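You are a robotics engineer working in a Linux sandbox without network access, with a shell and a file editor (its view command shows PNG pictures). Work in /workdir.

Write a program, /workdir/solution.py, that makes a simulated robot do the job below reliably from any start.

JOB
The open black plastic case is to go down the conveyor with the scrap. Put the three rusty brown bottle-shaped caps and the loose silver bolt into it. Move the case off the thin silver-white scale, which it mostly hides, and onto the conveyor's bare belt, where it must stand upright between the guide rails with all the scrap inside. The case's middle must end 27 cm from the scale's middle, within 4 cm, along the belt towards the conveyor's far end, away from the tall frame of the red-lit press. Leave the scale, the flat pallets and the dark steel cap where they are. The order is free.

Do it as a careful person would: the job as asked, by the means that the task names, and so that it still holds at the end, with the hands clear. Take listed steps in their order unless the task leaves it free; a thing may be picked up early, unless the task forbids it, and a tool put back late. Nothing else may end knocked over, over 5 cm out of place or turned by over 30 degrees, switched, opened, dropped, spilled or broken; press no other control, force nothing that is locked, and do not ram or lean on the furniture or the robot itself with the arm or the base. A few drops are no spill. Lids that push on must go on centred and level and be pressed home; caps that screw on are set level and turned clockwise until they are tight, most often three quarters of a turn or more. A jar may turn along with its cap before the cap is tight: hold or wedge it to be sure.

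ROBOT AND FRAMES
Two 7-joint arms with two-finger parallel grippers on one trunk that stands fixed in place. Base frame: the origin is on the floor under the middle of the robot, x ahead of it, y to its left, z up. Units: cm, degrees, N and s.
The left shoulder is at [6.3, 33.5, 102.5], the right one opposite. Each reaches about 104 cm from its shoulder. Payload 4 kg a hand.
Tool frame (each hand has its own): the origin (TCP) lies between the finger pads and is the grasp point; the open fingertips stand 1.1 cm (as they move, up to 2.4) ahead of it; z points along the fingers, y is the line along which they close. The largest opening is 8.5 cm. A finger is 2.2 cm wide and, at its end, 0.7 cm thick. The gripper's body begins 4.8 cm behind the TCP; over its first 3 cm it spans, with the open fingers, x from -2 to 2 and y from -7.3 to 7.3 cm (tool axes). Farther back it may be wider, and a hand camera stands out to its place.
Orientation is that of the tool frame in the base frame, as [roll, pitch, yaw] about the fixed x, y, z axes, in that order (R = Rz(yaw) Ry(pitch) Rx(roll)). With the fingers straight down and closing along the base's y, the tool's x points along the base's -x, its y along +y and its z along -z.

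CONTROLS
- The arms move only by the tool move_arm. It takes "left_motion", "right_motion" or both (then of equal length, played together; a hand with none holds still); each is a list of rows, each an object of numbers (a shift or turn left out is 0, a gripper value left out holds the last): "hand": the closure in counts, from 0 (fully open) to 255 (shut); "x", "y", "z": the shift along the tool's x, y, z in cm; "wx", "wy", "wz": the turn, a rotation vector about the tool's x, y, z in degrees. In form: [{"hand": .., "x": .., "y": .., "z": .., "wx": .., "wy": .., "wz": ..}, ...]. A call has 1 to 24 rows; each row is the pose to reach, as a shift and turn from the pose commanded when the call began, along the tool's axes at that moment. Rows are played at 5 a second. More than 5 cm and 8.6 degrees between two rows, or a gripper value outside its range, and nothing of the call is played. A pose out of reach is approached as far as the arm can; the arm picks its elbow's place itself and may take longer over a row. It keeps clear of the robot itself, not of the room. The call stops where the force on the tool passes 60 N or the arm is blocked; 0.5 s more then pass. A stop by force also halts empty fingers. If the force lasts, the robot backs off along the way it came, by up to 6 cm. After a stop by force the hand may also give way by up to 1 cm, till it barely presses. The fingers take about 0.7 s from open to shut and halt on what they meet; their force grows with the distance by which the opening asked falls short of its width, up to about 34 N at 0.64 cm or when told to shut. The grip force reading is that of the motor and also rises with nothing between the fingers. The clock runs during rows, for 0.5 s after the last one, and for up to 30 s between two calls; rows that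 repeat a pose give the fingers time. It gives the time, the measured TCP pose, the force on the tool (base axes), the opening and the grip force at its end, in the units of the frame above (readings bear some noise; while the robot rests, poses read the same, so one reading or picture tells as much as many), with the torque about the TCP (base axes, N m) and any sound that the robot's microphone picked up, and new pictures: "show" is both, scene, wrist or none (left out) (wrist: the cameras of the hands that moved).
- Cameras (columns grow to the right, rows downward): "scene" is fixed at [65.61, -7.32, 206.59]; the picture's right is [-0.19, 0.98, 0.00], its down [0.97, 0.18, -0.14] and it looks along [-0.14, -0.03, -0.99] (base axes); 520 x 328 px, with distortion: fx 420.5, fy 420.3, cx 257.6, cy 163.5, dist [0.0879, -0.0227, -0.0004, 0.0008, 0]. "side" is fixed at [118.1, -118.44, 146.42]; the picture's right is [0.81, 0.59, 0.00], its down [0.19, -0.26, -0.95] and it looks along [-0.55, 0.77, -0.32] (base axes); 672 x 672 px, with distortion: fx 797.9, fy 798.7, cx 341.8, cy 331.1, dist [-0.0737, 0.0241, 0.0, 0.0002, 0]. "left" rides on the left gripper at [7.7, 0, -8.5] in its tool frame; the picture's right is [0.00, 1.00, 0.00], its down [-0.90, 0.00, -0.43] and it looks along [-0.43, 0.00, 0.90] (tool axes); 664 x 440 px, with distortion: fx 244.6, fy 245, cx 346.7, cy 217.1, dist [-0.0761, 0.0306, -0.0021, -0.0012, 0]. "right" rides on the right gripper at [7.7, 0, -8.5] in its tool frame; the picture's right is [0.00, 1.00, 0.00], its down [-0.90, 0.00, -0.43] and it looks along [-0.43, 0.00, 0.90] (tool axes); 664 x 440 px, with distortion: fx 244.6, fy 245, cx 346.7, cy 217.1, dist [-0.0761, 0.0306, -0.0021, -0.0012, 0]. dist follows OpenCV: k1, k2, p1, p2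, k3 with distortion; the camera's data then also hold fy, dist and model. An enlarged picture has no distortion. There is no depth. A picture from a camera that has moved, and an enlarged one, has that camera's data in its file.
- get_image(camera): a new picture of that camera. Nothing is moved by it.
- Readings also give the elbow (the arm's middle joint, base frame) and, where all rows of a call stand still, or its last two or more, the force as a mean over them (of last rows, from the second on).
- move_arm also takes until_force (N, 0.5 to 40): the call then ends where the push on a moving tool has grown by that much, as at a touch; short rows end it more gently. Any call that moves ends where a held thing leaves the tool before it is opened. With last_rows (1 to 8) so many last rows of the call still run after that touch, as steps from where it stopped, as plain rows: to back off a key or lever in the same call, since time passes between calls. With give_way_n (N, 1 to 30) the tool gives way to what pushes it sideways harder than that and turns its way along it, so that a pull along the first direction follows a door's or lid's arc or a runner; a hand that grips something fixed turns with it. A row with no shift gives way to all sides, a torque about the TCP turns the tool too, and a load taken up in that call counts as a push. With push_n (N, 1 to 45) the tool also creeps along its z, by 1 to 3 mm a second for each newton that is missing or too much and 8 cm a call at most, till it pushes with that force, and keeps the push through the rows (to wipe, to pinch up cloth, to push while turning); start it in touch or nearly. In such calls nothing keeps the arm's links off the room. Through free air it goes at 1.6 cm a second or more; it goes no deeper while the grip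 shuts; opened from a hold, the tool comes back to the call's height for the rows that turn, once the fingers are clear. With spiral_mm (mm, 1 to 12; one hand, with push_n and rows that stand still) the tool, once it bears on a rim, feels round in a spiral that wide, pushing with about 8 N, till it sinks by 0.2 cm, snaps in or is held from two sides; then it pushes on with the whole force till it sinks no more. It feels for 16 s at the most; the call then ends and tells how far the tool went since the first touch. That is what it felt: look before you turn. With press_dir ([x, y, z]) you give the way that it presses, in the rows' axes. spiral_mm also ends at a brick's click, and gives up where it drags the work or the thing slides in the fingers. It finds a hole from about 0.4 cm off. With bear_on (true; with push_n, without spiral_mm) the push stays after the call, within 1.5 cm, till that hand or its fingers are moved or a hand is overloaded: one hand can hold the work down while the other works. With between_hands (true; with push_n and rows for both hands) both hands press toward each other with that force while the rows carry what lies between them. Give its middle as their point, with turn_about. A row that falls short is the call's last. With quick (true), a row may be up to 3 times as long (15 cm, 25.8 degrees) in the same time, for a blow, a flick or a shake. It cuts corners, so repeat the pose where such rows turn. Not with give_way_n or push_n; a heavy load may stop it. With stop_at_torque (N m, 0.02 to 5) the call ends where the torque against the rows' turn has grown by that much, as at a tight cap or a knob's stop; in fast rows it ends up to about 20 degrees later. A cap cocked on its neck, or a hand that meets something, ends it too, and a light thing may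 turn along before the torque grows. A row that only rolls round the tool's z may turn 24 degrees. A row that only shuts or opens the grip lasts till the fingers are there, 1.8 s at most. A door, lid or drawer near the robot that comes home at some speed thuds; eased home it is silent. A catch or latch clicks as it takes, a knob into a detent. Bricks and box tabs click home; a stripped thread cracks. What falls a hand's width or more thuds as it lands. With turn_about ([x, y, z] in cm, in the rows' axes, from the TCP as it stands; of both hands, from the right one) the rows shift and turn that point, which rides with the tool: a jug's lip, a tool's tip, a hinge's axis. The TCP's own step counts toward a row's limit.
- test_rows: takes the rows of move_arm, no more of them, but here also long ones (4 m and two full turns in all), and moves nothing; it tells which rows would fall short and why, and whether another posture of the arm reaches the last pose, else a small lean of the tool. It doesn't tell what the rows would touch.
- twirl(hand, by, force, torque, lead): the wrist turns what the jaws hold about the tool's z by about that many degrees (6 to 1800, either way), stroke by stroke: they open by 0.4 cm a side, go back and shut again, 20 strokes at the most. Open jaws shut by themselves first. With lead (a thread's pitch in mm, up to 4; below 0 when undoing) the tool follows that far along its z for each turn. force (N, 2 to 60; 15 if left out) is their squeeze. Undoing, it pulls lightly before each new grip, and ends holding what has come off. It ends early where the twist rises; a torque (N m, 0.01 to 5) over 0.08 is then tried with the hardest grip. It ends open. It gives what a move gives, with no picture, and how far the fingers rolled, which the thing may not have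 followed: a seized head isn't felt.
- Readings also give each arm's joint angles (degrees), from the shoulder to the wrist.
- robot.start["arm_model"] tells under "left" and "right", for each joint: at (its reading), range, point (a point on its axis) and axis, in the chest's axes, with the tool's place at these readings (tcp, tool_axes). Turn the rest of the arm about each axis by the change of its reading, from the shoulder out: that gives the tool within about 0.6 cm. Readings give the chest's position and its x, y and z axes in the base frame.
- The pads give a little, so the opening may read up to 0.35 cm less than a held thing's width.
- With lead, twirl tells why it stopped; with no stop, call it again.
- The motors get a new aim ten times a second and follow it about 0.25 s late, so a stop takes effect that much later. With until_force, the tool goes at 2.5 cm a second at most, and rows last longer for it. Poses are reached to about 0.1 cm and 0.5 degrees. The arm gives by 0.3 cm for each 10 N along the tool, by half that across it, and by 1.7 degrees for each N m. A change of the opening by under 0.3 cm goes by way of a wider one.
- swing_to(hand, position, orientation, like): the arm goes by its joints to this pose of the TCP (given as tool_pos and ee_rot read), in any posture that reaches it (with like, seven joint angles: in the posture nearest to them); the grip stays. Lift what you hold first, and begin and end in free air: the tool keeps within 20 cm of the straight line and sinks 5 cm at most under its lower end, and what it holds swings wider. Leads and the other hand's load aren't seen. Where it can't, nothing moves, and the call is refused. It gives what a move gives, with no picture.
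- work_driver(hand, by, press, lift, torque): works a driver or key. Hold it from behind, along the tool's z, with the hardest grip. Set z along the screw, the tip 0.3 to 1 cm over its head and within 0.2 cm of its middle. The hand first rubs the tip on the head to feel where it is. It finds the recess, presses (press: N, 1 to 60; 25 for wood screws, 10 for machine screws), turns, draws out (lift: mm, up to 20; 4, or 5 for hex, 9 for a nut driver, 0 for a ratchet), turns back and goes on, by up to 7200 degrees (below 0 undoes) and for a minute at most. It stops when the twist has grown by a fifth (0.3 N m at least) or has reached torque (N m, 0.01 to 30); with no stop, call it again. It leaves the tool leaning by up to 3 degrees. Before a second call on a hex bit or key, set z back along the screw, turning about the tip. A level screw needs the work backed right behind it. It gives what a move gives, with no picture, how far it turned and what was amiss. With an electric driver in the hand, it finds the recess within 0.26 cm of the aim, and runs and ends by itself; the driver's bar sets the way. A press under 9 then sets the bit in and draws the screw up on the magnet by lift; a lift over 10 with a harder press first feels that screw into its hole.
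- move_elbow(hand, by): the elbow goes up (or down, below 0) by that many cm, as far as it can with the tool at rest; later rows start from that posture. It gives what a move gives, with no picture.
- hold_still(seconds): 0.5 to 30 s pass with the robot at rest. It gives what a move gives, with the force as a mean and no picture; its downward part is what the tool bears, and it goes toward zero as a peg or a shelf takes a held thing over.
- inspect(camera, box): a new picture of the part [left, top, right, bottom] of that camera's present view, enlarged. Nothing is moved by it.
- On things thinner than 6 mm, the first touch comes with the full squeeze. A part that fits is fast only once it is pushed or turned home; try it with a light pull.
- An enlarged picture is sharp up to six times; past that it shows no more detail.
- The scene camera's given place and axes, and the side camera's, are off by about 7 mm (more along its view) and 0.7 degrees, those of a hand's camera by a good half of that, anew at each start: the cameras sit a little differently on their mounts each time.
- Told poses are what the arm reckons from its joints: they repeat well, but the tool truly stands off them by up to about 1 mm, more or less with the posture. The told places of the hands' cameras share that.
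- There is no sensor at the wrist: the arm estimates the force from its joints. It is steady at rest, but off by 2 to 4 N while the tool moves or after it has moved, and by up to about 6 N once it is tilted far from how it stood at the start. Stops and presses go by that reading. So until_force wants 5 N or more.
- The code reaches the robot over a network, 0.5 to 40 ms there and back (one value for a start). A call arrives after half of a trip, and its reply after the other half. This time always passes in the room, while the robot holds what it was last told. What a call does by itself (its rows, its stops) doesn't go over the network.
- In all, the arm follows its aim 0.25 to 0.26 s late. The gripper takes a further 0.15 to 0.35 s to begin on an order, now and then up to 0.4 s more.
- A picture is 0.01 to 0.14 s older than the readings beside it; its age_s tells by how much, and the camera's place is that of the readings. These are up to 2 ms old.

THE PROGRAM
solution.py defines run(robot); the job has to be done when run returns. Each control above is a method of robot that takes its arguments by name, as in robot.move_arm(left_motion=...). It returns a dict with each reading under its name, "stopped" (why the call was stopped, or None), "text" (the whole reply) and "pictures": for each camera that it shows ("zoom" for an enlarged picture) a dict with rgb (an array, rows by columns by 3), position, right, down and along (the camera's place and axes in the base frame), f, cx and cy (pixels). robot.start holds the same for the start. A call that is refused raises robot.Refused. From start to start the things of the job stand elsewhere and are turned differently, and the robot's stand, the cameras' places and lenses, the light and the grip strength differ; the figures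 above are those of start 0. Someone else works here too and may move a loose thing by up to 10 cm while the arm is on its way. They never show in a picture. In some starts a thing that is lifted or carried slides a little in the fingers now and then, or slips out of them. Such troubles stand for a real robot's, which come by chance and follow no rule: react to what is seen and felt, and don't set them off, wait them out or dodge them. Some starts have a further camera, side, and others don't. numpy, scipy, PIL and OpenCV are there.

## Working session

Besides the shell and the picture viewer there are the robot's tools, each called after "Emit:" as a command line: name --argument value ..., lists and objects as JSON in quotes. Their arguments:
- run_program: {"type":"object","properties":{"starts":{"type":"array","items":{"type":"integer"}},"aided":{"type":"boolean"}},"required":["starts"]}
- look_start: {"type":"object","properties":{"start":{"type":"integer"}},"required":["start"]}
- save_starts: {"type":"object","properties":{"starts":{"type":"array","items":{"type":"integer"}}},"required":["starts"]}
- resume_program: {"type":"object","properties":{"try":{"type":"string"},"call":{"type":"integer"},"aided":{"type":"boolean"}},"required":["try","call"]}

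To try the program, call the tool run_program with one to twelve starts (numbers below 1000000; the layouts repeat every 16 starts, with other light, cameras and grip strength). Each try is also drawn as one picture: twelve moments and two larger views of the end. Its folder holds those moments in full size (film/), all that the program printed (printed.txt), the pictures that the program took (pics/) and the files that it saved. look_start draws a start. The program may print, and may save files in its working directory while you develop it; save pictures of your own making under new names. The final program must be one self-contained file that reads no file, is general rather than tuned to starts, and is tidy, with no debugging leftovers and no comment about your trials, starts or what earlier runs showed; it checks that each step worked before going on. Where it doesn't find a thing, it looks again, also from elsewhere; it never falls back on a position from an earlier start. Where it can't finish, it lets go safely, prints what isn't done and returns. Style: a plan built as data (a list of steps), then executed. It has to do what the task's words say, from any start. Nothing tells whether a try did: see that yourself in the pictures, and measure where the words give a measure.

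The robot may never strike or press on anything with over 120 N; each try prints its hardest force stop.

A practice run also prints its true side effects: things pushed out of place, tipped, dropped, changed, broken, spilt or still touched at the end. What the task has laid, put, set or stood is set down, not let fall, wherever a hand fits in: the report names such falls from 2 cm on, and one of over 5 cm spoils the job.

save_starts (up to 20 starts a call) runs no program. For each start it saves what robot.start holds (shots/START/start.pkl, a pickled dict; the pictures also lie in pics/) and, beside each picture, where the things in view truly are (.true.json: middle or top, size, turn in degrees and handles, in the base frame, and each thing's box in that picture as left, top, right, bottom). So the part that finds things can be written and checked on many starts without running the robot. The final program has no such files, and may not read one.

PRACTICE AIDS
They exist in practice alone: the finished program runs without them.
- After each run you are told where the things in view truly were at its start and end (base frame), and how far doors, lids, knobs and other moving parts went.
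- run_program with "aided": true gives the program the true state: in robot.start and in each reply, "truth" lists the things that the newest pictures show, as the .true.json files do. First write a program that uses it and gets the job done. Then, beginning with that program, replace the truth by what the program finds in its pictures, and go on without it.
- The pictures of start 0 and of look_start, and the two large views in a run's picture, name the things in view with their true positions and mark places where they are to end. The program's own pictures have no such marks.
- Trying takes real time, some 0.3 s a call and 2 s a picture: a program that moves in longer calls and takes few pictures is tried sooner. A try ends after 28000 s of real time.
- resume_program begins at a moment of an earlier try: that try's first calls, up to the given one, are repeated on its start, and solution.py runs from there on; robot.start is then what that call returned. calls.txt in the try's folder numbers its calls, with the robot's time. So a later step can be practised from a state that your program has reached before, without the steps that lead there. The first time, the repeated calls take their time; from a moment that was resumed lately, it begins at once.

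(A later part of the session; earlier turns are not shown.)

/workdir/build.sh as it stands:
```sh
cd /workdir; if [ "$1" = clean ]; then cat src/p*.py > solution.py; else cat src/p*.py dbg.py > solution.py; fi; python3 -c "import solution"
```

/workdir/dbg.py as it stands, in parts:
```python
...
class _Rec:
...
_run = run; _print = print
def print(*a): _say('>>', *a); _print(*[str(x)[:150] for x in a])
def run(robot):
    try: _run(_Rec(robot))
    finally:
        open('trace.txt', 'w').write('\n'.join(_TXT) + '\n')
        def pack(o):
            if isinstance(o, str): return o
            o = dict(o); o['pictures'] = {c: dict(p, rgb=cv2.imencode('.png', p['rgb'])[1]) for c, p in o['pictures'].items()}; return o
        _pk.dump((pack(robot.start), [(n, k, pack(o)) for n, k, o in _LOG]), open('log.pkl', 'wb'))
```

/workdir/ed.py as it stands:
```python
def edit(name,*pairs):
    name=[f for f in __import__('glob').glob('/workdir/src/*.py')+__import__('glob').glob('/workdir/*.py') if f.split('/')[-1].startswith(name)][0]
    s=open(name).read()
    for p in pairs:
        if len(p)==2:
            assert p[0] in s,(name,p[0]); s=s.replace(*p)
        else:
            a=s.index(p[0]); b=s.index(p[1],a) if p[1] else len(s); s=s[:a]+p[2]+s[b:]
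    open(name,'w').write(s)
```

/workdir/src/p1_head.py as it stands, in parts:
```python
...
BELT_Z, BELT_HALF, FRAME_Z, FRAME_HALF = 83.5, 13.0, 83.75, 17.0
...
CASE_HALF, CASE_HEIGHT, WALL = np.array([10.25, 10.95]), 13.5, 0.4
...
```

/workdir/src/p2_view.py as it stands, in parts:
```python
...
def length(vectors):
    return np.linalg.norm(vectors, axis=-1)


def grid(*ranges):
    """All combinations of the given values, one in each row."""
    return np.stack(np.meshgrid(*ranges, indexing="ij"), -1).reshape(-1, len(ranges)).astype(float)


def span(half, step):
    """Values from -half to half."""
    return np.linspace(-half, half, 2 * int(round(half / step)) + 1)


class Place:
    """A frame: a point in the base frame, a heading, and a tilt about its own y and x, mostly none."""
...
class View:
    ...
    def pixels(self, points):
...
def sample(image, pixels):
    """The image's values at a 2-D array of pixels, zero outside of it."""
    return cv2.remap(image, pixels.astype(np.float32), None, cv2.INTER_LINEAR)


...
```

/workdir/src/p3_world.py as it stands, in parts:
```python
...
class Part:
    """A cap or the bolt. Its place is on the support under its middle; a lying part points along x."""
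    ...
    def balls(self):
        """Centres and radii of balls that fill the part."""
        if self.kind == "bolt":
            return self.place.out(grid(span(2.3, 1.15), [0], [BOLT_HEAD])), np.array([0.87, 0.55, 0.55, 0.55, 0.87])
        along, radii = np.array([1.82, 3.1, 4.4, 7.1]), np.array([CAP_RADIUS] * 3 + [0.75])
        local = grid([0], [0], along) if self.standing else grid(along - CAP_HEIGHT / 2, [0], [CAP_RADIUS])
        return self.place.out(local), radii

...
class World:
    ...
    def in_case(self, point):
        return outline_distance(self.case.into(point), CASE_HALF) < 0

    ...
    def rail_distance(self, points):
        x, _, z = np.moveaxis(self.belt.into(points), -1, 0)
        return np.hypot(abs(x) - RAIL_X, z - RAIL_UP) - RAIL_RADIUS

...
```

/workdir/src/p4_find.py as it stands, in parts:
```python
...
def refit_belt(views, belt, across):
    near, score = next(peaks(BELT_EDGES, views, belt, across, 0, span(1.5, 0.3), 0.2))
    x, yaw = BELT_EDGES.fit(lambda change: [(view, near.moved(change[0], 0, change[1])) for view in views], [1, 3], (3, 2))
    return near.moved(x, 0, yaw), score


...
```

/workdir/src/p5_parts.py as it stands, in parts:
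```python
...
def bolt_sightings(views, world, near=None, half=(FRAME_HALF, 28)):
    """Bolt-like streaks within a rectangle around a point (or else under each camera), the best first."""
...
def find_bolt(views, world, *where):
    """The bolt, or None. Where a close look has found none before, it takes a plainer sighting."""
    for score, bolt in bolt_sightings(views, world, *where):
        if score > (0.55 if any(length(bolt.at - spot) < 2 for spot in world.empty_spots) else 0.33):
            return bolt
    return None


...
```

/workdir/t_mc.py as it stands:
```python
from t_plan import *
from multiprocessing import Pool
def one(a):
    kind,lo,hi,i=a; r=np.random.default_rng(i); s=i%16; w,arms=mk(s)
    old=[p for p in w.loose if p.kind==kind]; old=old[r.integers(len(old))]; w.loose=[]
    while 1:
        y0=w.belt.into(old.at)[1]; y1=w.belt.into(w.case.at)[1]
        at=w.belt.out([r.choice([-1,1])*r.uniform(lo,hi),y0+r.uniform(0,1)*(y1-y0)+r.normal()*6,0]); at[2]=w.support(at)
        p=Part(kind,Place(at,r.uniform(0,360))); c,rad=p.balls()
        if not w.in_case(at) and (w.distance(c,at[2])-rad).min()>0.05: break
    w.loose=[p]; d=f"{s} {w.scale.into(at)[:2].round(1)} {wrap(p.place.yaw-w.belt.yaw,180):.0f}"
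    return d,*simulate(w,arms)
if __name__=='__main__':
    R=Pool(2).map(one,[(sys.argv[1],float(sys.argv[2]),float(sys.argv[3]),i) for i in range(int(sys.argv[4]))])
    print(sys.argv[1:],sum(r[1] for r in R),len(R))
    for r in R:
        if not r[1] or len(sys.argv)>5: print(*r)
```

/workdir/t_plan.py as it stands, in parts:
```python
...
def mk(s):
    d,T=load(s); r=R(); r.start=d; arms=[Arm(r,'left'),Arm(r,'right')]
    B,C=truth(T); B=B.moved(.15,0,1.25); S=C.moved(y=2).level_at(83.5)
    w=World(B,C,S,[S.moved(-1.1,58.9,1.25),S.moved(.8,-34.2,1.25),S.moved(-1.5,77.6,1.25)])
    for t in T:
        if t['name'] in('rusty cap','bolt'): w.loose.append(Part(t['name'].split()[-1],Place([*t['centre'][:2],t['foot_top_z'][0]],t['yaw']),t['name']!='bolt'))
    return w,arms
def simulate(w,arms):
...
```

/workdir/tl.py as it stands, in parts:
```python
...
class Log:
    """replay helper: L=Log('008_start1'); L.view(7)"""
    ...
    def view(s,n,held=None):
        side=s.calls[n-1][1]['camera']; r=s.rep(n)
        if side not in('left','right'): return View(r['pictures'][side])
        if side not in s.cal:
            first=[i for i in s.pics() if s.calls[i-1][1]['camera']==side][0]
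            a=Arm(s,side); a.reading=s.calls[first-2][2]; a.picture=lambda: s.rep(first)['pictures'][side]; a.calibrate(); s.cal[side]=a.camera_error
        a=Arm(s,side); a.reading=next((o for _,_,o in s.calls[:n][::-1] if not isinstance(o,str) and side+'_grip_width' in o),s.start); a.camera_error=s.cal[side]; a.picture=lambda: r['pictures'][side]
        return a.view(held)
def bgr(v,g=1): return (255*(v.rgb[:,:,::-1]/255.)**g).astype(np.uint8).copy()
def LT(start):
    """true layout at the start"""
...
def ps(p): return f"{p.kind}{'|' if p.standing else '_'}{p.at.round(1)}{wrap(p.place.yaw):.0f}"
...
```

```bash
cd /workdir && cat > x.py <<'E'
from ed import edit
edit('dbg.py',("""    try: _run(_Rec(robot))
""","""    if robot.start['t'] > 1:
        _print('resumed; keys', [k for k in robot.start if 'left' not in k and 'right' not in k], list(robot.start['pictures']))
        s = dict(robot.start); s.update(robot.move_arm(left_motion=[{'hand': 0}] * 5, right_motion=[{'hand': 0}] * 5))
        s['pictures'] = {c: robot.get_image(camera=c)['pictures'][c] for c in ('left', 'right', 'scene')}
        s.setdefault('arm_model', {h: {'point': [[6.3, y, 0], [6.3, y, 0]]} for h, y in (('left', 33.5), ('right', -33.5))})
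        robot.start = s
    try: _run(_Rec(robot))
"""))
E
python3 x.py; sh build.sh; sed -n 20,27p runs/013_start101/calls.txt | cut -c1-150
```

```text
20 48.9 s get_image
21 52.9 s move_arm
22 54.4 s move_arm
23 56.5 s move_arm
24 58.5 s move_arm
25 60.5 s move_arm
26 62.8 s move_arm
27 62.8 s get_image
```

Emit:
resume_program --try "013_start101" --call 26 --aided true

```text
start 101: the program ran to its end; ended at 283 s after 103 calls; force stops 0; side effects: none; picture: runs/014_start101/film.png
truly, at the start (base frame, cm): rusty cap middle [57.9, -50.5, 87.4], turned -131.0 degrees; left reject bin middle [65.5, -33.3, 92.1], turned 0.0 degrees; rusty cap middle [57.4, 26.8, 89.4], turned -78.0 degrees; rusty cap middle [69.4, 2.9, 87.4], turned -96.0 degrees; bolt middle [56.0, -6.5, 84.4], turned 147.0 degrees; side conveyor middle [56.9, -6.3, 45.2], turned 0.0 degrees
truly, at the end (base frame, cm): rusty cap middle [64.2, -9.9, 87.8], turned 169.0 degrees; left reject bin middle [65.0, -3.9, 90.2], turned 1.0 degrees; rusty cap middle [70.8, -0.8, 87.8], turned -158.0 degrees; rusty cap middle [63.9, 4.1, 87.8], turned -35.0 degrees; bolt middle [50.7, -12.5, 84.7], turned 114.0 degrees; side conveyor middle [56.9, -6.3, 45.2], turned 0.0 degrees; stock steel cap middle [58.5, 47.7, 89.4], turned 0.0 degrees; conveyor pallet middle [64.0, 47.2, 86.2], turned 1.0 degrees; conveyor pallet middle [63.6, 65.8, 86.2], turned 1.0 degrees; conveyor pallet middle [66.3, -64.6, 86.2], turned 1.0 degrees; parts scale middle [65.5, -30.4, 84.4], turned 180.0 degrees; conveyor pallet middle [64.4, 28.5, 86.2], turned 1.0 degrees; parts scale tare button middle [60.0, -21.8, 85.4], slid to -0.0 (shut 0.0, open 0.2)
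truly, parts that move: parts scale tare button slides from 0 (shut) to 2 (open) mm: 1.9 at the start, -0 to 2 on the way, -0 at the end
resumed; keys ['stopped', 'text', 't', 'chest position', 'chest axes', 'truth', 'pictures', 'arm_model'] []
Done: the case stands at its goal with all the scrap in it.
```

```bash
cd /workdir && rm -rf runs/014*/pics; grep -n -e sightings -e take_stock -e make_plan -e get_image runs/014_start101/trace.txt | cut -c1-260 | head -24
```

```text
9:    #2 get_image {'camera': 'left'}
12:    #4 get_image {'camera': 'right'}
14:    #5 get_image {'camera': 'scene'}
16:    #7 get_image {'camera': 'right'}
19:  bolt_sightings (0.0s) []
21:    #9 get_image {'camera': 'right'}
23:    #11 get_image {'camera': 'right'}
27:    #14 get_image {'camera': 'left'}
28:  bolt_sightings (0.1s) [(0.42, 'bolt_[ 50.6 -12.6  83.8]113'), (0.15, 'bolt_[ 72.8 -75.8  83.5]9'), (0.08, 'bolt_[75.  40.8 83.5]77'), (0.07, 'bolt_[68.8 -3.7 83.5]173')]
29:  take_stock (0.8s) loose ['cap|[69.5  3.1 83.5]7', 'cap|[ 57.9 -50.4  83.5]7', 'cap|[57.4 26.8 85.5]128', 'bolt_[ 50.6 -12.6  83.8]113'] stowed [] others ['cap|[58.6 47.5 85.5]65'] pallets [[64.5, 28.5], [66.8, -83.2], [66.4, -64.4], [64.0, 47.0]]
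37:  make_plan (8.1s) [('stow', 'cap|[69.5  3.1 83.5]7'), ('move case', None), ('stow', 'cap|[ 57.9 -50.4  83.5]7'), ('stow', 'cap|[57.4 26.8 85.5]128')]
40:    #17 get_image {'camera': 'right'}
44:    #20 get_image {'camera': 'right'}
53:    #25 get_image {'camera': 'right'}
65:    #33 get_image {'camera': 'right'}
68:  bolt_sightings (0.0s) []
70:    #35 get_image {'camera': 'right'}
73:  bolt_sightings (0.0s) [(0.38, 'bolt_[ 50.4 -12.4  83.8]121')]
77:    #37 get_image {'camera': 'right'}
99:    #48 get_image {'camera': 'right'}
102:  bolt_sightings (0.0s) [(0.18, 'bolt_[57.5 -8.2 83.8]137')]
104:    #50 get_image {'camera': 'right'}
108:    #53 get_image {'camera': 'right'}
117:    #58 get_image {'camera': 'right'}
```

```bash
cd /workdir && grep -e sightings runs/014_start101/trace.txt | tail -4 | cut -c1-150; cat > x.py <<'E'
from ed import edit
edit('p5',("""    frame = (sample((abs(levels - BELT_Z) < 1).astype(np.float32), pixels) > 0.99) & ~plain & (level == BELT_Z)
""","""    frame = (sample(np.isin(levels, (BELT_Z, FRAME_Z)).astype(np.float32), pixels) > 0.99) & ~plain & (level == BELT_Z)
"""),
('def find_stowed_bolt',None,'''def find_stowed_bolt(view, world):
    """A list of the bolt that was put into the case: as it is seen, or as it was put if a cap may be hiding it."""
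    known = [part for part in world.stowed if part.kind == "bolt"]
    bolt = known and find_bolt([view], world, world.case.at, CASE_HALF + 1)
    if bolt and world.in_case(bolt.at):
        return [bolt]
    return known if len(world.stowed) > 1 else []
'''))
edit('p7',("grid((-90, 90), span(49, 7),","grid((-101, -90, -79, 79, 90, 101), span(56, 7),"))
E
python3 x.py; sh build.sh; python3 t_mc.py bolt 12.5 15.5 24; cat > x.py <<'E'
from t_plan import *
w,arms=mk(5); w.loose=[p for p in w.loose if p.kind=='cap']+[Part('bolt',Place([50.6,-12.6,83.75],113))]
print(*simulate(w,arms))
E
python3 x.py
```

```text
  bolt_sightings (0.0s) [(0.18, 'bolt_[56.7 -7.6 83.8]121')]
  bolt_sightings (0.0s) [(0.18, 'bolt_[56.7 -7.7 83.8]97')]
  bolt_sightings (0.0s) [(0.11, 'bolt_[56.9 -8.2 83.8]117')]
  bolt_sightings (0.1s) [(0.34, 'bolt_[66.7 -5.8 83.8]145'), (0.28, 'bolt_[ 50.  -11.9  83.8]105'), (0.27, 'bolt_[72.9  0.7 83.9]125'), (0.14, 'bolt_[
['bolt', '12.5', '15.5', '24'] 22 24
7 [15.3  3.5] -73 False [2s] CASE@27 r[-10.   0.] p-0
11 [-16.4   8.1] 52 False [2s] CASE@27 r[-10.   0.] p-0
True [14s] cap r p10 0.6+1.6; SHIFT bolt(ends) l p-56 8.2+0.3; bolt r p0 0.0+1.8; CASE@27 r[-10.   0.] p-0 cap l p18 0.6+0.7; cap r p18 0.6+0.5;
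```

Emit:
resume_program --try "013_start101" --call 26 --aided true

```text
start 101: the program ran to its end; ended at 700 s after 210 calls; force stops 0; side effects: none; picture: runs/015_start101/film.png
truly, at the start (base frame, cm): rusty cap middle [57.9, -50.5, 87.4], turned -131.0 degrees; left reject bin middle [65.5, -33.3, 92.1], turned 0.0 degrees; rusty cap middle [57.4, 26.8, 89.4], turned -78.0 degrees; rusty cap middle [69.4, 2.9, 87.4], turned -96.0 degrees; bolt middle [56.0, -6.5, 84.4], turned 147.0 degrees; side conveyor middle [56.9, -6.3, 45.2], turned 0.0 degrees
truly, at the end (base frame, cm): rusty cap middle [57.9, -50.5, 87.4], turned -131.0 degrees; left reject bin middle [65.5, -33.3, 92.1], turned 0.0 degrees; rusty cap middle [57.4, 26.8, 89.4], turned -78.0 degrees; rusty cap middle [64.8, -25.4, 89.6], turned -45.0 degrees; bolt middle [50.7, -12.5, 84.7], turned 114.0 degrees; side conveyor middle [56.9, -6.3, 45.2], turned 0.0 degrees; stock steel cap middle [58.5, 47.7, 89.4], turned 0.0 degrees; conveyor pallet middle [64.0, 47.2, 86.2], turned 1.0 degrees; conveyor pallet middle [63.6, 65.8, 86.2], turned 1.0 degrees; conveyor pallet middle [66.3, -64.6, 86.2], turned 1.0 degrees; parts scale middle [65.5, -30.4, 84.4], turned 180.0 degrees; conveyor pallet middle [64.4, 28.5, 86.2], turned 1.0 degrees; parts scale tare button middle [60.0, -21.8, 85.2], slid to 0.2 (shut 0.0, open 0.2)
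truly, parts that move: parts scale tare button slides from 0 (shut) to 2 (open) mm: 1.9 at the start, 1.9 to 2 on the way, 2 at the end
resumed; keys ['stopped', 'text', 't', 'chest position', 'chest axes', 'truth', 'pictures', 'arm_model'] []
Looking again: no hand can get at the bolt and take it where it is to go
Looking again: no hand can get at the bolt and take it where it is to go
Looking again: the left arm fell short of its aim
Looking again: no hand can get at the bolt and take it where it is to go
Looking again: no hand can get at the bolt and take it where it is to go
Looking again: no hand can get at the bolt and take it where it is to go
Looking again: no hand can get at the bolt and take it where it is to go
Looking again: no hand can get at the bolt and take it where it is to go
Looking again: the left arm fell short of its aim
Looking again: the left arm fell short of its aim
Looking again: the left arm fell short of its aim
Looking again: the left arm fell short of its aim
Not done: a cap is still outside the case; a cap is still outside the case; a bolt is still outside the case; the case isn't at its goal
```

```bash
cd /workdir && rm -rf runs/015*/pics; grep -v -e get_image -e ' true' -e best_case runs/015_start101/trace.txt | grep -B6 '>> Look' | sed 's/move_arm//; s/uf=None//; s/, /,/g' | cut -c1-170 | head -50; cat > x.py <<'E'
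from tl import *
L=Log('015_start101')
for i,(n,k,o) in enumerate(L.calls):
    if n=='move_arm' and ('short' in o['text'] or 'reach' in o['text']): print(i+1,o['text'][:900]); break
E
python3 x.py
```

```text
  sight (0.0s) True bolt_[ 50.2 -12.3  83.8]113
    #42  right t=170.3 rows=11  p=[54.87,-49.15,115.22] F=[-3.1,-1.6,0.0] w=8.47/0.2 q=[-22,13,-4,75,0,72,0]  
    #43  left t=174.4 rows=18  p=[39.04,15.42,109.46] F=[1.0,-1.6,0.1] w=8.52/0.2 q=[30,19,-11,78,14,98,35]  
    #44  left t=178.3 rows=17  p=[23.07,-18.37,103.83] F=[2.8,-2.6,1.5] w=8.52/0.0 q=[86,45,-24,70,64,102,54]  
  bolt_sightings (0.0s) [(0.65,'bolt_[ 51.8 -12.5  83.5]125')]
  sight (0.0s) True bolt_[ 51.8 -12.5  83.5]125
>> Looking again: no hand can get at the bolt and take it where it is to go
--
  take_stock (0.9s) loose ['cap|[ 57.9 -50.4  83.5]69','cap|[57.4 26.8 85.5]83','bolt_[ 50.4 -12.5  83.8]113'] stowed ['cap|[ 64.6 -25.3  85.7]90'] others ['cap|[58.6 47.
  make_plan (15.1s) [('shift','bolt_[ 50.4 -12.5  83.8]113'),('stow','bolt_[ 50.4 -12.5  83.8]113'),('move case',None),('stow','cap|[ 57.9 -50.4  83.5]69'),('stow','cap|[
    #57  left t=218.2 rows=16  p=[41.66,0.19,109.32] F=[1.9,-0.9,-1.4] w=8.52/0.1 q=[44,37,-11,49,16,110,30]  
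    #58  left t=221.9 rows=16  p=[23.25,-18.41,103.72] F=[3.0,-3.3,1.4] w=8.52/0.0 q=[89,44,-17,70,60,99,55]  
  bolt_sightings (0.0s) [(0.67,'bolt_[ 51.6 -12.5  83.5]125')]
  sight (0.0s) True bolt_[ 51.6 -12.5  83.5]125
>> Looking again: no hand can get at the bolt and take it where it is to go
--
  make_plan (14.0s) [('shift','bolt_[ 50.4 -12.4  83.8]113'),('stow','bolt_[ 50.4 -12.4  83.8]113'),('move case',None),('stow','cap|[ 57.9 -50.4  83.5]39'),('stow','cap|[
    #71  left t=261.0 rows=16  p=[41.8,0.23,109.17] F=[0.8,-0.6,0.4] w=8.52/0.1 q=[46,37,-5,49,13,110,33]  
    #72  left t=265.1 rows=16  p=[23.3,-18.42,103.85] F=[4.2,-1.4,2.3] w=8.52/0.0 q=[90,44,-16,70,59,99,56]  
  bolt_sightings (0.0s) [(0.7,'bolt_[ 51.6 -12.6  83.5]121')]
  sight (0.0s) True bolt_[ 51.6 -12.6  83.5]121
    #74  left t=266.1 rows=3  p=[23.91,-19.45,103.77] F=[3.1,-3.0,1.6] w=8.52/0.1 q=[90,46,-15,65,59,100,57]  
>> Looking again: the left arm fell short of its aim
--
  sight (0.0s) True bolt_[ 50.2 -12.4  83.8]113
    #93  right t=325.5 rows=11  p=[55.05,-48.91,115.5] F=[-1.5,-0.6,-2.0] w=8.47/0.1 q=[-14,13,6,75,-2,72,2]  
    #94  left t=329.6 rows=18  p=[39.11,15.27,109.75] F=[0.9,0.4,-0.8] w=8.52/0.1 q=[36,19,-2,77,12,98,38]  
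    #95  left t=333.5 rows=17  p=[23.18,-18.38,103.93] F=[3.8,-4.0,1.3] w=8.52/0.0 q=[89,44,-18,70,60,100,55]  
  bolt_sightings (0.0s) [(0.63,'bolt_[ 51.6 -12.6  83.5]125')]
  sight (0.0s) True bolt_[ 51.6 -12.6  83.5]125
>> Looking again: no hand can get at the bolt and take it where it is to go
--
  take_stock (0.9s) loose ['cap|[ 57.9 -50.4  83.5]39','cap|[57.4 26.8 85.5]158','bolt_[ 50.4 -12.5  83.8]113'] stowed ['cap|[ 64.6 -25.3  85.7]90'] others ['cap|[58.6 47
  make_plan (14.8s) [('shift','bolt_[ 50.4 -12.5  83.8]113'),('stow','bolt_[ 50.4 -12.5  83.8]113'),('move case',None),('stow','cap|[ 57.9 -50.4  83.5]39'),('stow','cap|[
    #108  left t=377.9 rows=16  p=[41.76,0.14,109.0] F=[1.9,-0.1,-1.0] w=8.52/0.0 q=[48,36,-2,50,12,109,33]  
    #109  left t=381.6 rows=16  p=[23.28,-18.38,103.76] F=[3.3,-2.5,2.0] w=8.52/0.0 q=[90,44,-15,70,59,98,56]  
  bolt_sightings (0.0s) [(0.61,'bolt_[ 51.8 -12.7  83.5]125')]
  sight (0.0s) True bolt_[ 51.8 -12.7  83.5]125
>> Looking again: no hand can get at the bolt and take it where it is to go
--
  take_stock (0.9s) loose ['cap|[ 57.9 -50.4  83.5]39','cap|[57.4 26.8 85.5]172','bolt_[ 50.4 -12.6  83.8]113'] stowed ['cap|[ 64.5 -25.3  85.7]90'] others ['cap|[58.7 47
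  make_plan (14.7s) [('shift','bolt_[ 50.4 -12.6  83.8]113'),('stow','bolt_[ 50.4 -12.6  83.8]113'),('move case',None),('stow','cap|[ 57.9 -50.4  83.5]39'),('stow','cap|[
    #122  left t=422.9 rows=16  p=[41.85,0.07,109.22] F=[0.5,-0.9,-0.2] w=8.52/0.3 q=[48,37,0,49,11,109,34]  
    #123  left t=427.1 rows=16  p=[23.32,-18.51,103.92] F=[2.8,-3.8,1.8] w=8.52/0.0 q=[90,44,-15,70,59,98,56]  
  bolt_sightings (0.0s) [(0.67,'bolt_[ 51.6 -12.5  83.5]125')]
  sight (0.0s) True bolt_[ 51.6 -12.5  83.5]125
>> Looking again: no hand can get at the bolt and take it where it is to go
--
  take_stock (1.0s) loose ['cap|[ 57.9 -50.4  83.5]-36','cap|[57.4 26.8 85.5]82','bolt_[ 50.4 -12.4  83.8]113'] stowed ['cap|[ 64.6 -25.3  85.7]90'] others ['cap|[58.6 47
  make_plan (14.3s) [('shift','bolt_[ 50.4 -12.4  83.8]113'),('stow','bolt_[ 50.4 -12.4  83.8]113'),('move case',None),('stow','cap|[ 57.9 -50.4  83.5]-36'),('stow','cap|
36 t: 156.8
left_tool_pos: [24.1, -19.59, 104.09]
left_ee_rot: [179.9, 55.1, -161.5]
left_force: [2.4, -2.7, 0.2]
left_wrist_torque: [-0.04, 0.34, 0.23]
left_grip_width: 8.52
left_grip_force: 0.1
left_joint angles: [87.1, 49.0, -19.4, 59.0, 60.8, 105.9, 57.1]
left_elbow: [8.2, 1.39, 130.19]
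left hand out of reach, approached as far as the arm can: row 17 (row 17: the arm would meet the other arm; short by 1.0 cm and 3.0 degrees)
right_tool_pos: [55.01, -48.98, 115.44]
right_ee_rot: [-179.9, -20.1, -18.1]
right_force: [-0.9, -0.6, -3.1]
right_wrist_torque: [-0.02, -0.33, 0.12]
right_grip_width: 8.47
right_grip_force: 0.0
right_joint angles: [-20.1, 13.1, -2.5, 75.1, 0.6, 71.7, -0.4]
right_elbow: [14.69, -36.8, 143.51]
left joints allow a turn about the tool's z of: [120.0, -80.0]
chest position: [-0.0, 0.0, 102.47]
chest axes: [[1.0, 0.0, 0.0], [0.0, 1.0, 0.0], [0.0, 0.0, 1.0]]
```

```bash
cd /workdir && cat > x.py <<'E'
import tl
from tl import *
L=Log('015_start101'); w=LT(101); V=[L.view(n) for n in (7,9,11)]; w.belt=refit_belt(V,w.belt,1)[0]
v=L.view(45); ims=[]
f=tl.odd_on_stripes
def g(red,valid):
    o=f(red,valid)
    if valid.any(): ims.append(cv2.resize(np.vstack([(np.clip(red,0,255)*(.5+.5*valid))[:55],np.clip(o*6,0,255)[:55]]).astype(np.uint8),None,fx=4,fy=4,interpolation=0))
    return o
tl.odd_on_stripes=g
print([(round(k,2),ps(p)) for k,p in bolt_sightings([v],w,np.array([53,-12.5,83.5]),(7,15))])
im=bgr(v)
for p in v.pixels(Part('bolt',Place([50.7,-12.5,83.8],114)).balls()[0]): cv2.circle(im,tuple(np.round(p).astype(int)),1,(0,0,255),-1)
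cv2.imwrite('v/a.png',np.hstack([im,cv2.cvtColor(ims[0],8)]))
E
python3 x.py
```

```text
[(0.65, 'bolt_[ 51.8 -12.5  83.5]125')]
```

View /workdir/v/a.png

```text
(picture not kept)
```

```bash
cd /workdir && grep -n "span(56\|span(50\|empty_spots\|def calibrate\|FRAME_Z" src/*.py | cut -c1-170; sed -n '/def sight/,/# Handling the case/p' src/p8_job.py
```

```text
src/p1_head.py:20:BELT_Z, BELT_HALF, FRAME_Z, FRAME_HALF = 83.5, 13.0, 83.75, 17.0
src/p3_world.py:86:    empty_spots: list = field(default_factory=list)
src/p3_world.py:100:        return max(tops, default=BELT_Z if abs(self.belt.into(point)[0]) < BELT_HALF else FRAME_Z)
src/p3_world.py:180:    paint_strip(view, levels, world.belt.level_at(FRAME_Z + BOLT_HEAD), FRAME_HALF, 0, FRAME_Z)
src/p5_parts.py:144:    frame = (sample(np.isin(levels, (BELT_Z, FRAME_Z)).astype(np.float32), pixels) > 0.99) & ~plain & (level == BELT_Z)
src/p5_parts.py:155:    at = [*points[likely][spot, :2], FRAME_Z if frame[likely][spot] else level]
src/p5_parts.py:166:        seen += [best_streak(view, levels, level, area, half) for level in set(np.unique(levels)) - {0, FRAME_Z}]
src/p5_parts.py:173:        if score > (0.55 if any(length(bolt.at - spot) < 2 for spot in world.empty_spots) else 0.33):
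src/p6_arm.py:156:    def calibrate(self):
src/p7_plan.py:64:        across = grid(askew, span(50, 10), span(9, 9), span(1.2, 1.2), [0], [0.65], [2 * BOLT_RADIUS], (3.6, 2.6))
src/p7_plan.py:65:        by_ends = grid((-101, -90, -79, 79, 90, 101), span(56, 7), [0], [0], [0], [0.65], [2 * BOLT_HALF], (OPEN, 7.4))
src/p8_job.py:167:                    self.world.empty_spots.append(part.at)
    def sight(self, view, part):
        """Updates the part's place from a close view that shows it whole, and tells whether it is still there."""
        rays = np.linspace(part.balls()[0], view.origin, 100)
        if (self.world.rail_distance(rays).min(0) < 0.3).mean() > 0.3:
            return True
        if part.kind == "bolt":
            seen = find_bolt([view], self.world, part.at, (15, 15))
        else:
            rest = [other for other in self.world.loose if other is not part and other.kind == "cap"]
            caps = [cap for cap in find_caps([view], self.world) if length(cap.at - part.at) < 13
                    and all(length(cap.at - other.at) > 2 for other in rest)]
            seen = min(caps, key=lambda cap: length(cap.at - part.at), default=None)
        if seen:
            part.place, part.standing = seen.place, seen.standing
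        return seen is not None

    # Handling the scrap

    def reach_for(self, part, spots):
        """Brings an open hand just over the part, following it if it has been moved, and gives the grip."""
        for _ in range(6):
            grip = best_transfer(self.world, self.arms, part, spots())
            if not grip:
                raise Setback(f"no hand can get at the {part.kind} and take it where it is to go")
            arm, was = grip.arm, replace(part)
            self.travel(arm, grip.backed_off(FREE_HEIGHT - grip.pose[2]))
            arm.grip(OPEN)
            self.sight(arm.view(), part)
            if part.near(was):
                arm.grip(grip.opening)
                if arm.feel(part.followed(was, grip.backed_off(HOVER))):
                    self.world.missed_grips.append(grip.pose)
                    raise Setback(f"the hand met something on its way down to the {part.kind}")
                if not self.sight(arm.view(), part):
                    self.world.empty_spots.append(part.at)
                    raise Setback(f"the {part.kind} isn't where it was seen")
                if part.near(was):
                    return replace(grip, pose=part.followed(was, grip.pose))
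        raise Setback(f"the {part.kind} is seen in another place at every look")

    def pick_up(self, part, spots):
        grip = self.reach_for(part, spots)
        arm = grip.arm
        caught = arm.feel(grip.pose, step=0.4) < 0.5 and -0.45 < arm.grip(0) - grip.width < 1.1
        if caught:
            self.held = part, grip
        else:
            self.world.missed_grips.append(grip.pose)
            arm.grip(grip.opening)
        arm.move(grip.backed_off(8), step=1.0)
        if not caught:
            raise Setback(f"the fingers didn't get hold of the {part.kind}")
        return grip

    def lower_onto(self, part, grip, spots):
        """Carries the held part to the best of the spots, feels its way down, and gives its place there."""
        arm = grip.arm
        hanging = grip.pose[2] - part.at[2] + (CAP_BODY + 0.7 if part.standing else 3.5)

        def check_hold():
            if not arm.holding:
                raise Setback(f"the {part.kind} slipped from the fingers")

        for _ in range(5):
            check_hold()
            _, pose, there = best_release(self.world, part, grip, spots())
            if pose is None:
                break
            self.travel(arm, pose, self.world.case.at[2] + CASE_HEIGHT + hanging, step=3.0)
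            check_hold()
            if not self.world.in_case(there.at) or self.case_in_place(arm.view(held_balls(part, grip))):
                arm.feel(raised(pose, 1.5))
                short = arm.feel(raised(pose, -0.4), step=0.25)
                check_hold()
                by_the_neck = part.standing and arm.opening < grip.width - 0.45
                if short < (CAP_BODY + 1.5 if by_the_neck else 3.4):
                    return there.place
                self.world.others.append(there)
            self.look_into_case([arm], held_balls(part, grip))
        raise Setback(f"there is no room to set the {part.kind} down")

    def transfer(self, part, spots):
        """Picks the part up, sets it down on the best of the spots, and gives the arm that did it."""
        grip = self.pick_up(part, spots)
        arm, part.place = grip.arm, self.lower_onto(part, grip, spots)
        self.held, self.world = None, self.world.without(part)
        (self.world.stowed if self.world.in_case(part.at) else self.world.loose).append(part)
        arm.grip(min(max(grip.width, arm.opening) + LET_GO, OPEN))
        arm.move(at_least(arm.pose, FREE_HEIGHT), step=2.0)
        arm.grip(OPEN)
        return arm

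    def stow(self, step):
        arm = self.transfer(step.part, lambda: case_spots(self.world, step.spot))
        count = len(self.world.stowed)
        self.look_into_case([arm])
        if len(self.world.stowed) < count:
            raise Setback(f"the {step.part.kind} isn't to be seen in the case")

    def shift(self, step):
        self.transfer(step.part, lambda: belt_spots(self.world, step.spot.at, 2))

    # Handling the case
```

```bash
cd /workdir && cat > x.py <<'E'
from ed import edit
edit('p7',("across = grid(askew, span(50, 10), span(9, 9)","across = grid(askew, range(-30, 51, 10), span(9, 9)"),
("grid((-101, -90, -79, 79, 90, 101), span(56, 7),","grid((-101, -90, -79, 79, 90, 101), range(-35, 50, 7),"))
edit('p8',('''        """Updates the part's place from a close view that shows it whole, and tells whether it is still there."""
        rays = np.linspace(part.balls()[0], view.origin, 100)
        if (self.world.rail_distance(rays).min(0) < 0.3).mean() > 0.3:
''','''        """Updates the part's place from a view that shows it well, and tells whether it may still be there."""
        rays = np.linspace(part.balls()[0], view.origin, 100)
        if (self.world.rail_distance(rays).min(0) < 0.3).mean() > 0.3 or view.slant(part.middle) > 1.2:
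'''))
edit('p2',('''    def points(self, pixels, z):''','''    def slant(self, point):
        """How far a point lies aside of the camera for each cm that it lies below it."""
        return length((point - self.origin)[:2]) / max(self.origin[2] - point[2], 0.1)

    def points(self, pixels, z):'''))
edit('p5',("""            slant = length((rough - view.origin)[:2]) / (view.origin[2] - rough[2])
""","""            slant = view.slant(rough)
"""),("slant < 1.3:","slant < 1.4:"))
E
python3 x.py; sed -i 's/^    return d,\*simulate/    return d+f" u={w.belt.into(at)[0]:.1f}",*simulate/' t_mc.py; time python3 t_mc.py bolt 12.5 15.5 32; time python3 t_mc.py bolt 0 12.5 96; time python3 t_mc.py cap 0 11.3 96;  time python3 t_mc.py cap 11.3 15 32
```

```text
['bolt', '12.5', '15.5', '32'] 29 32
7 [15.3  3.5] -73 u=15.2 False [2s] CASE@27 r[-10.   0.] p-0
11 [-16.4   8.1] 52 u=-14.0 False [2s] CASE@27 r[-10.   0.] p-0
12 [11.8 27.3] -55 u=15.3 False 
['bolt', '0', '12.5', '96'] 95 96
5 [-8.3 10.2] -2 u=-8.3 False 
['cap', '0', '11.3', '96'] 95 96
0 [-13.    9.7] -72 u=-9.9 False 
['cap', '11.3', '15', '32'] 18 32
1 [13.7 46.1] -69 u=14.8 False [1s] CASE@27 r[-10.   0.] p-0
3 [-13.6  16.5] 40 u=-13.1 False 
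4 [-14.4   3.1] 15 u=-14.3 False 
7 [14.8 -2.8] -73 u=14.6 False [1s] CASE@27 r[-10.   0.] p-0
11 [-15.1 -14. ] 52 u=-13.1 False [1s] CASE@27 r[-10.   0.] p-0
12 [-18.9  51.5] -55 u=-14.8 False [1s] CASE@27 r[-10.   0.] p10
15 [14.2 12.1] 25 u=14.3 False 
0 [ 8.7 58.2] 42 u=12.9 False [1s] CASE@27 r[-10.   0.] p10
1 [-13.2  10.2] 4 u=-12.9 False 
2 [-14.3  16.1] -12 u=-14.0 False 
3 [-15.7  38.9] -69 u=-14.7 False [1s] CASE@27 r[-10.   0.] p-10
5 [13.7  3.2] 46 u=13.5 False [1s] CASE@27 r[-10.   0.] p-0
7 [ 14.6 -33.2] 54 u=13.7 False [1s] CASE@27 r[-10.   0.] p-0
13 [-13.2   9.8] 45 u=-13.2 False 
real	0m51.203s
user	1m24.113s
sys	0m0.709s

real	1m12.152s
user	2m11.718s
sys	0m1.286s

real	1m0.142s
user	1m48.271s
sys	0m1.198s

real	0m30.960s
user	0m59.661s
sys	0m0.236s
```

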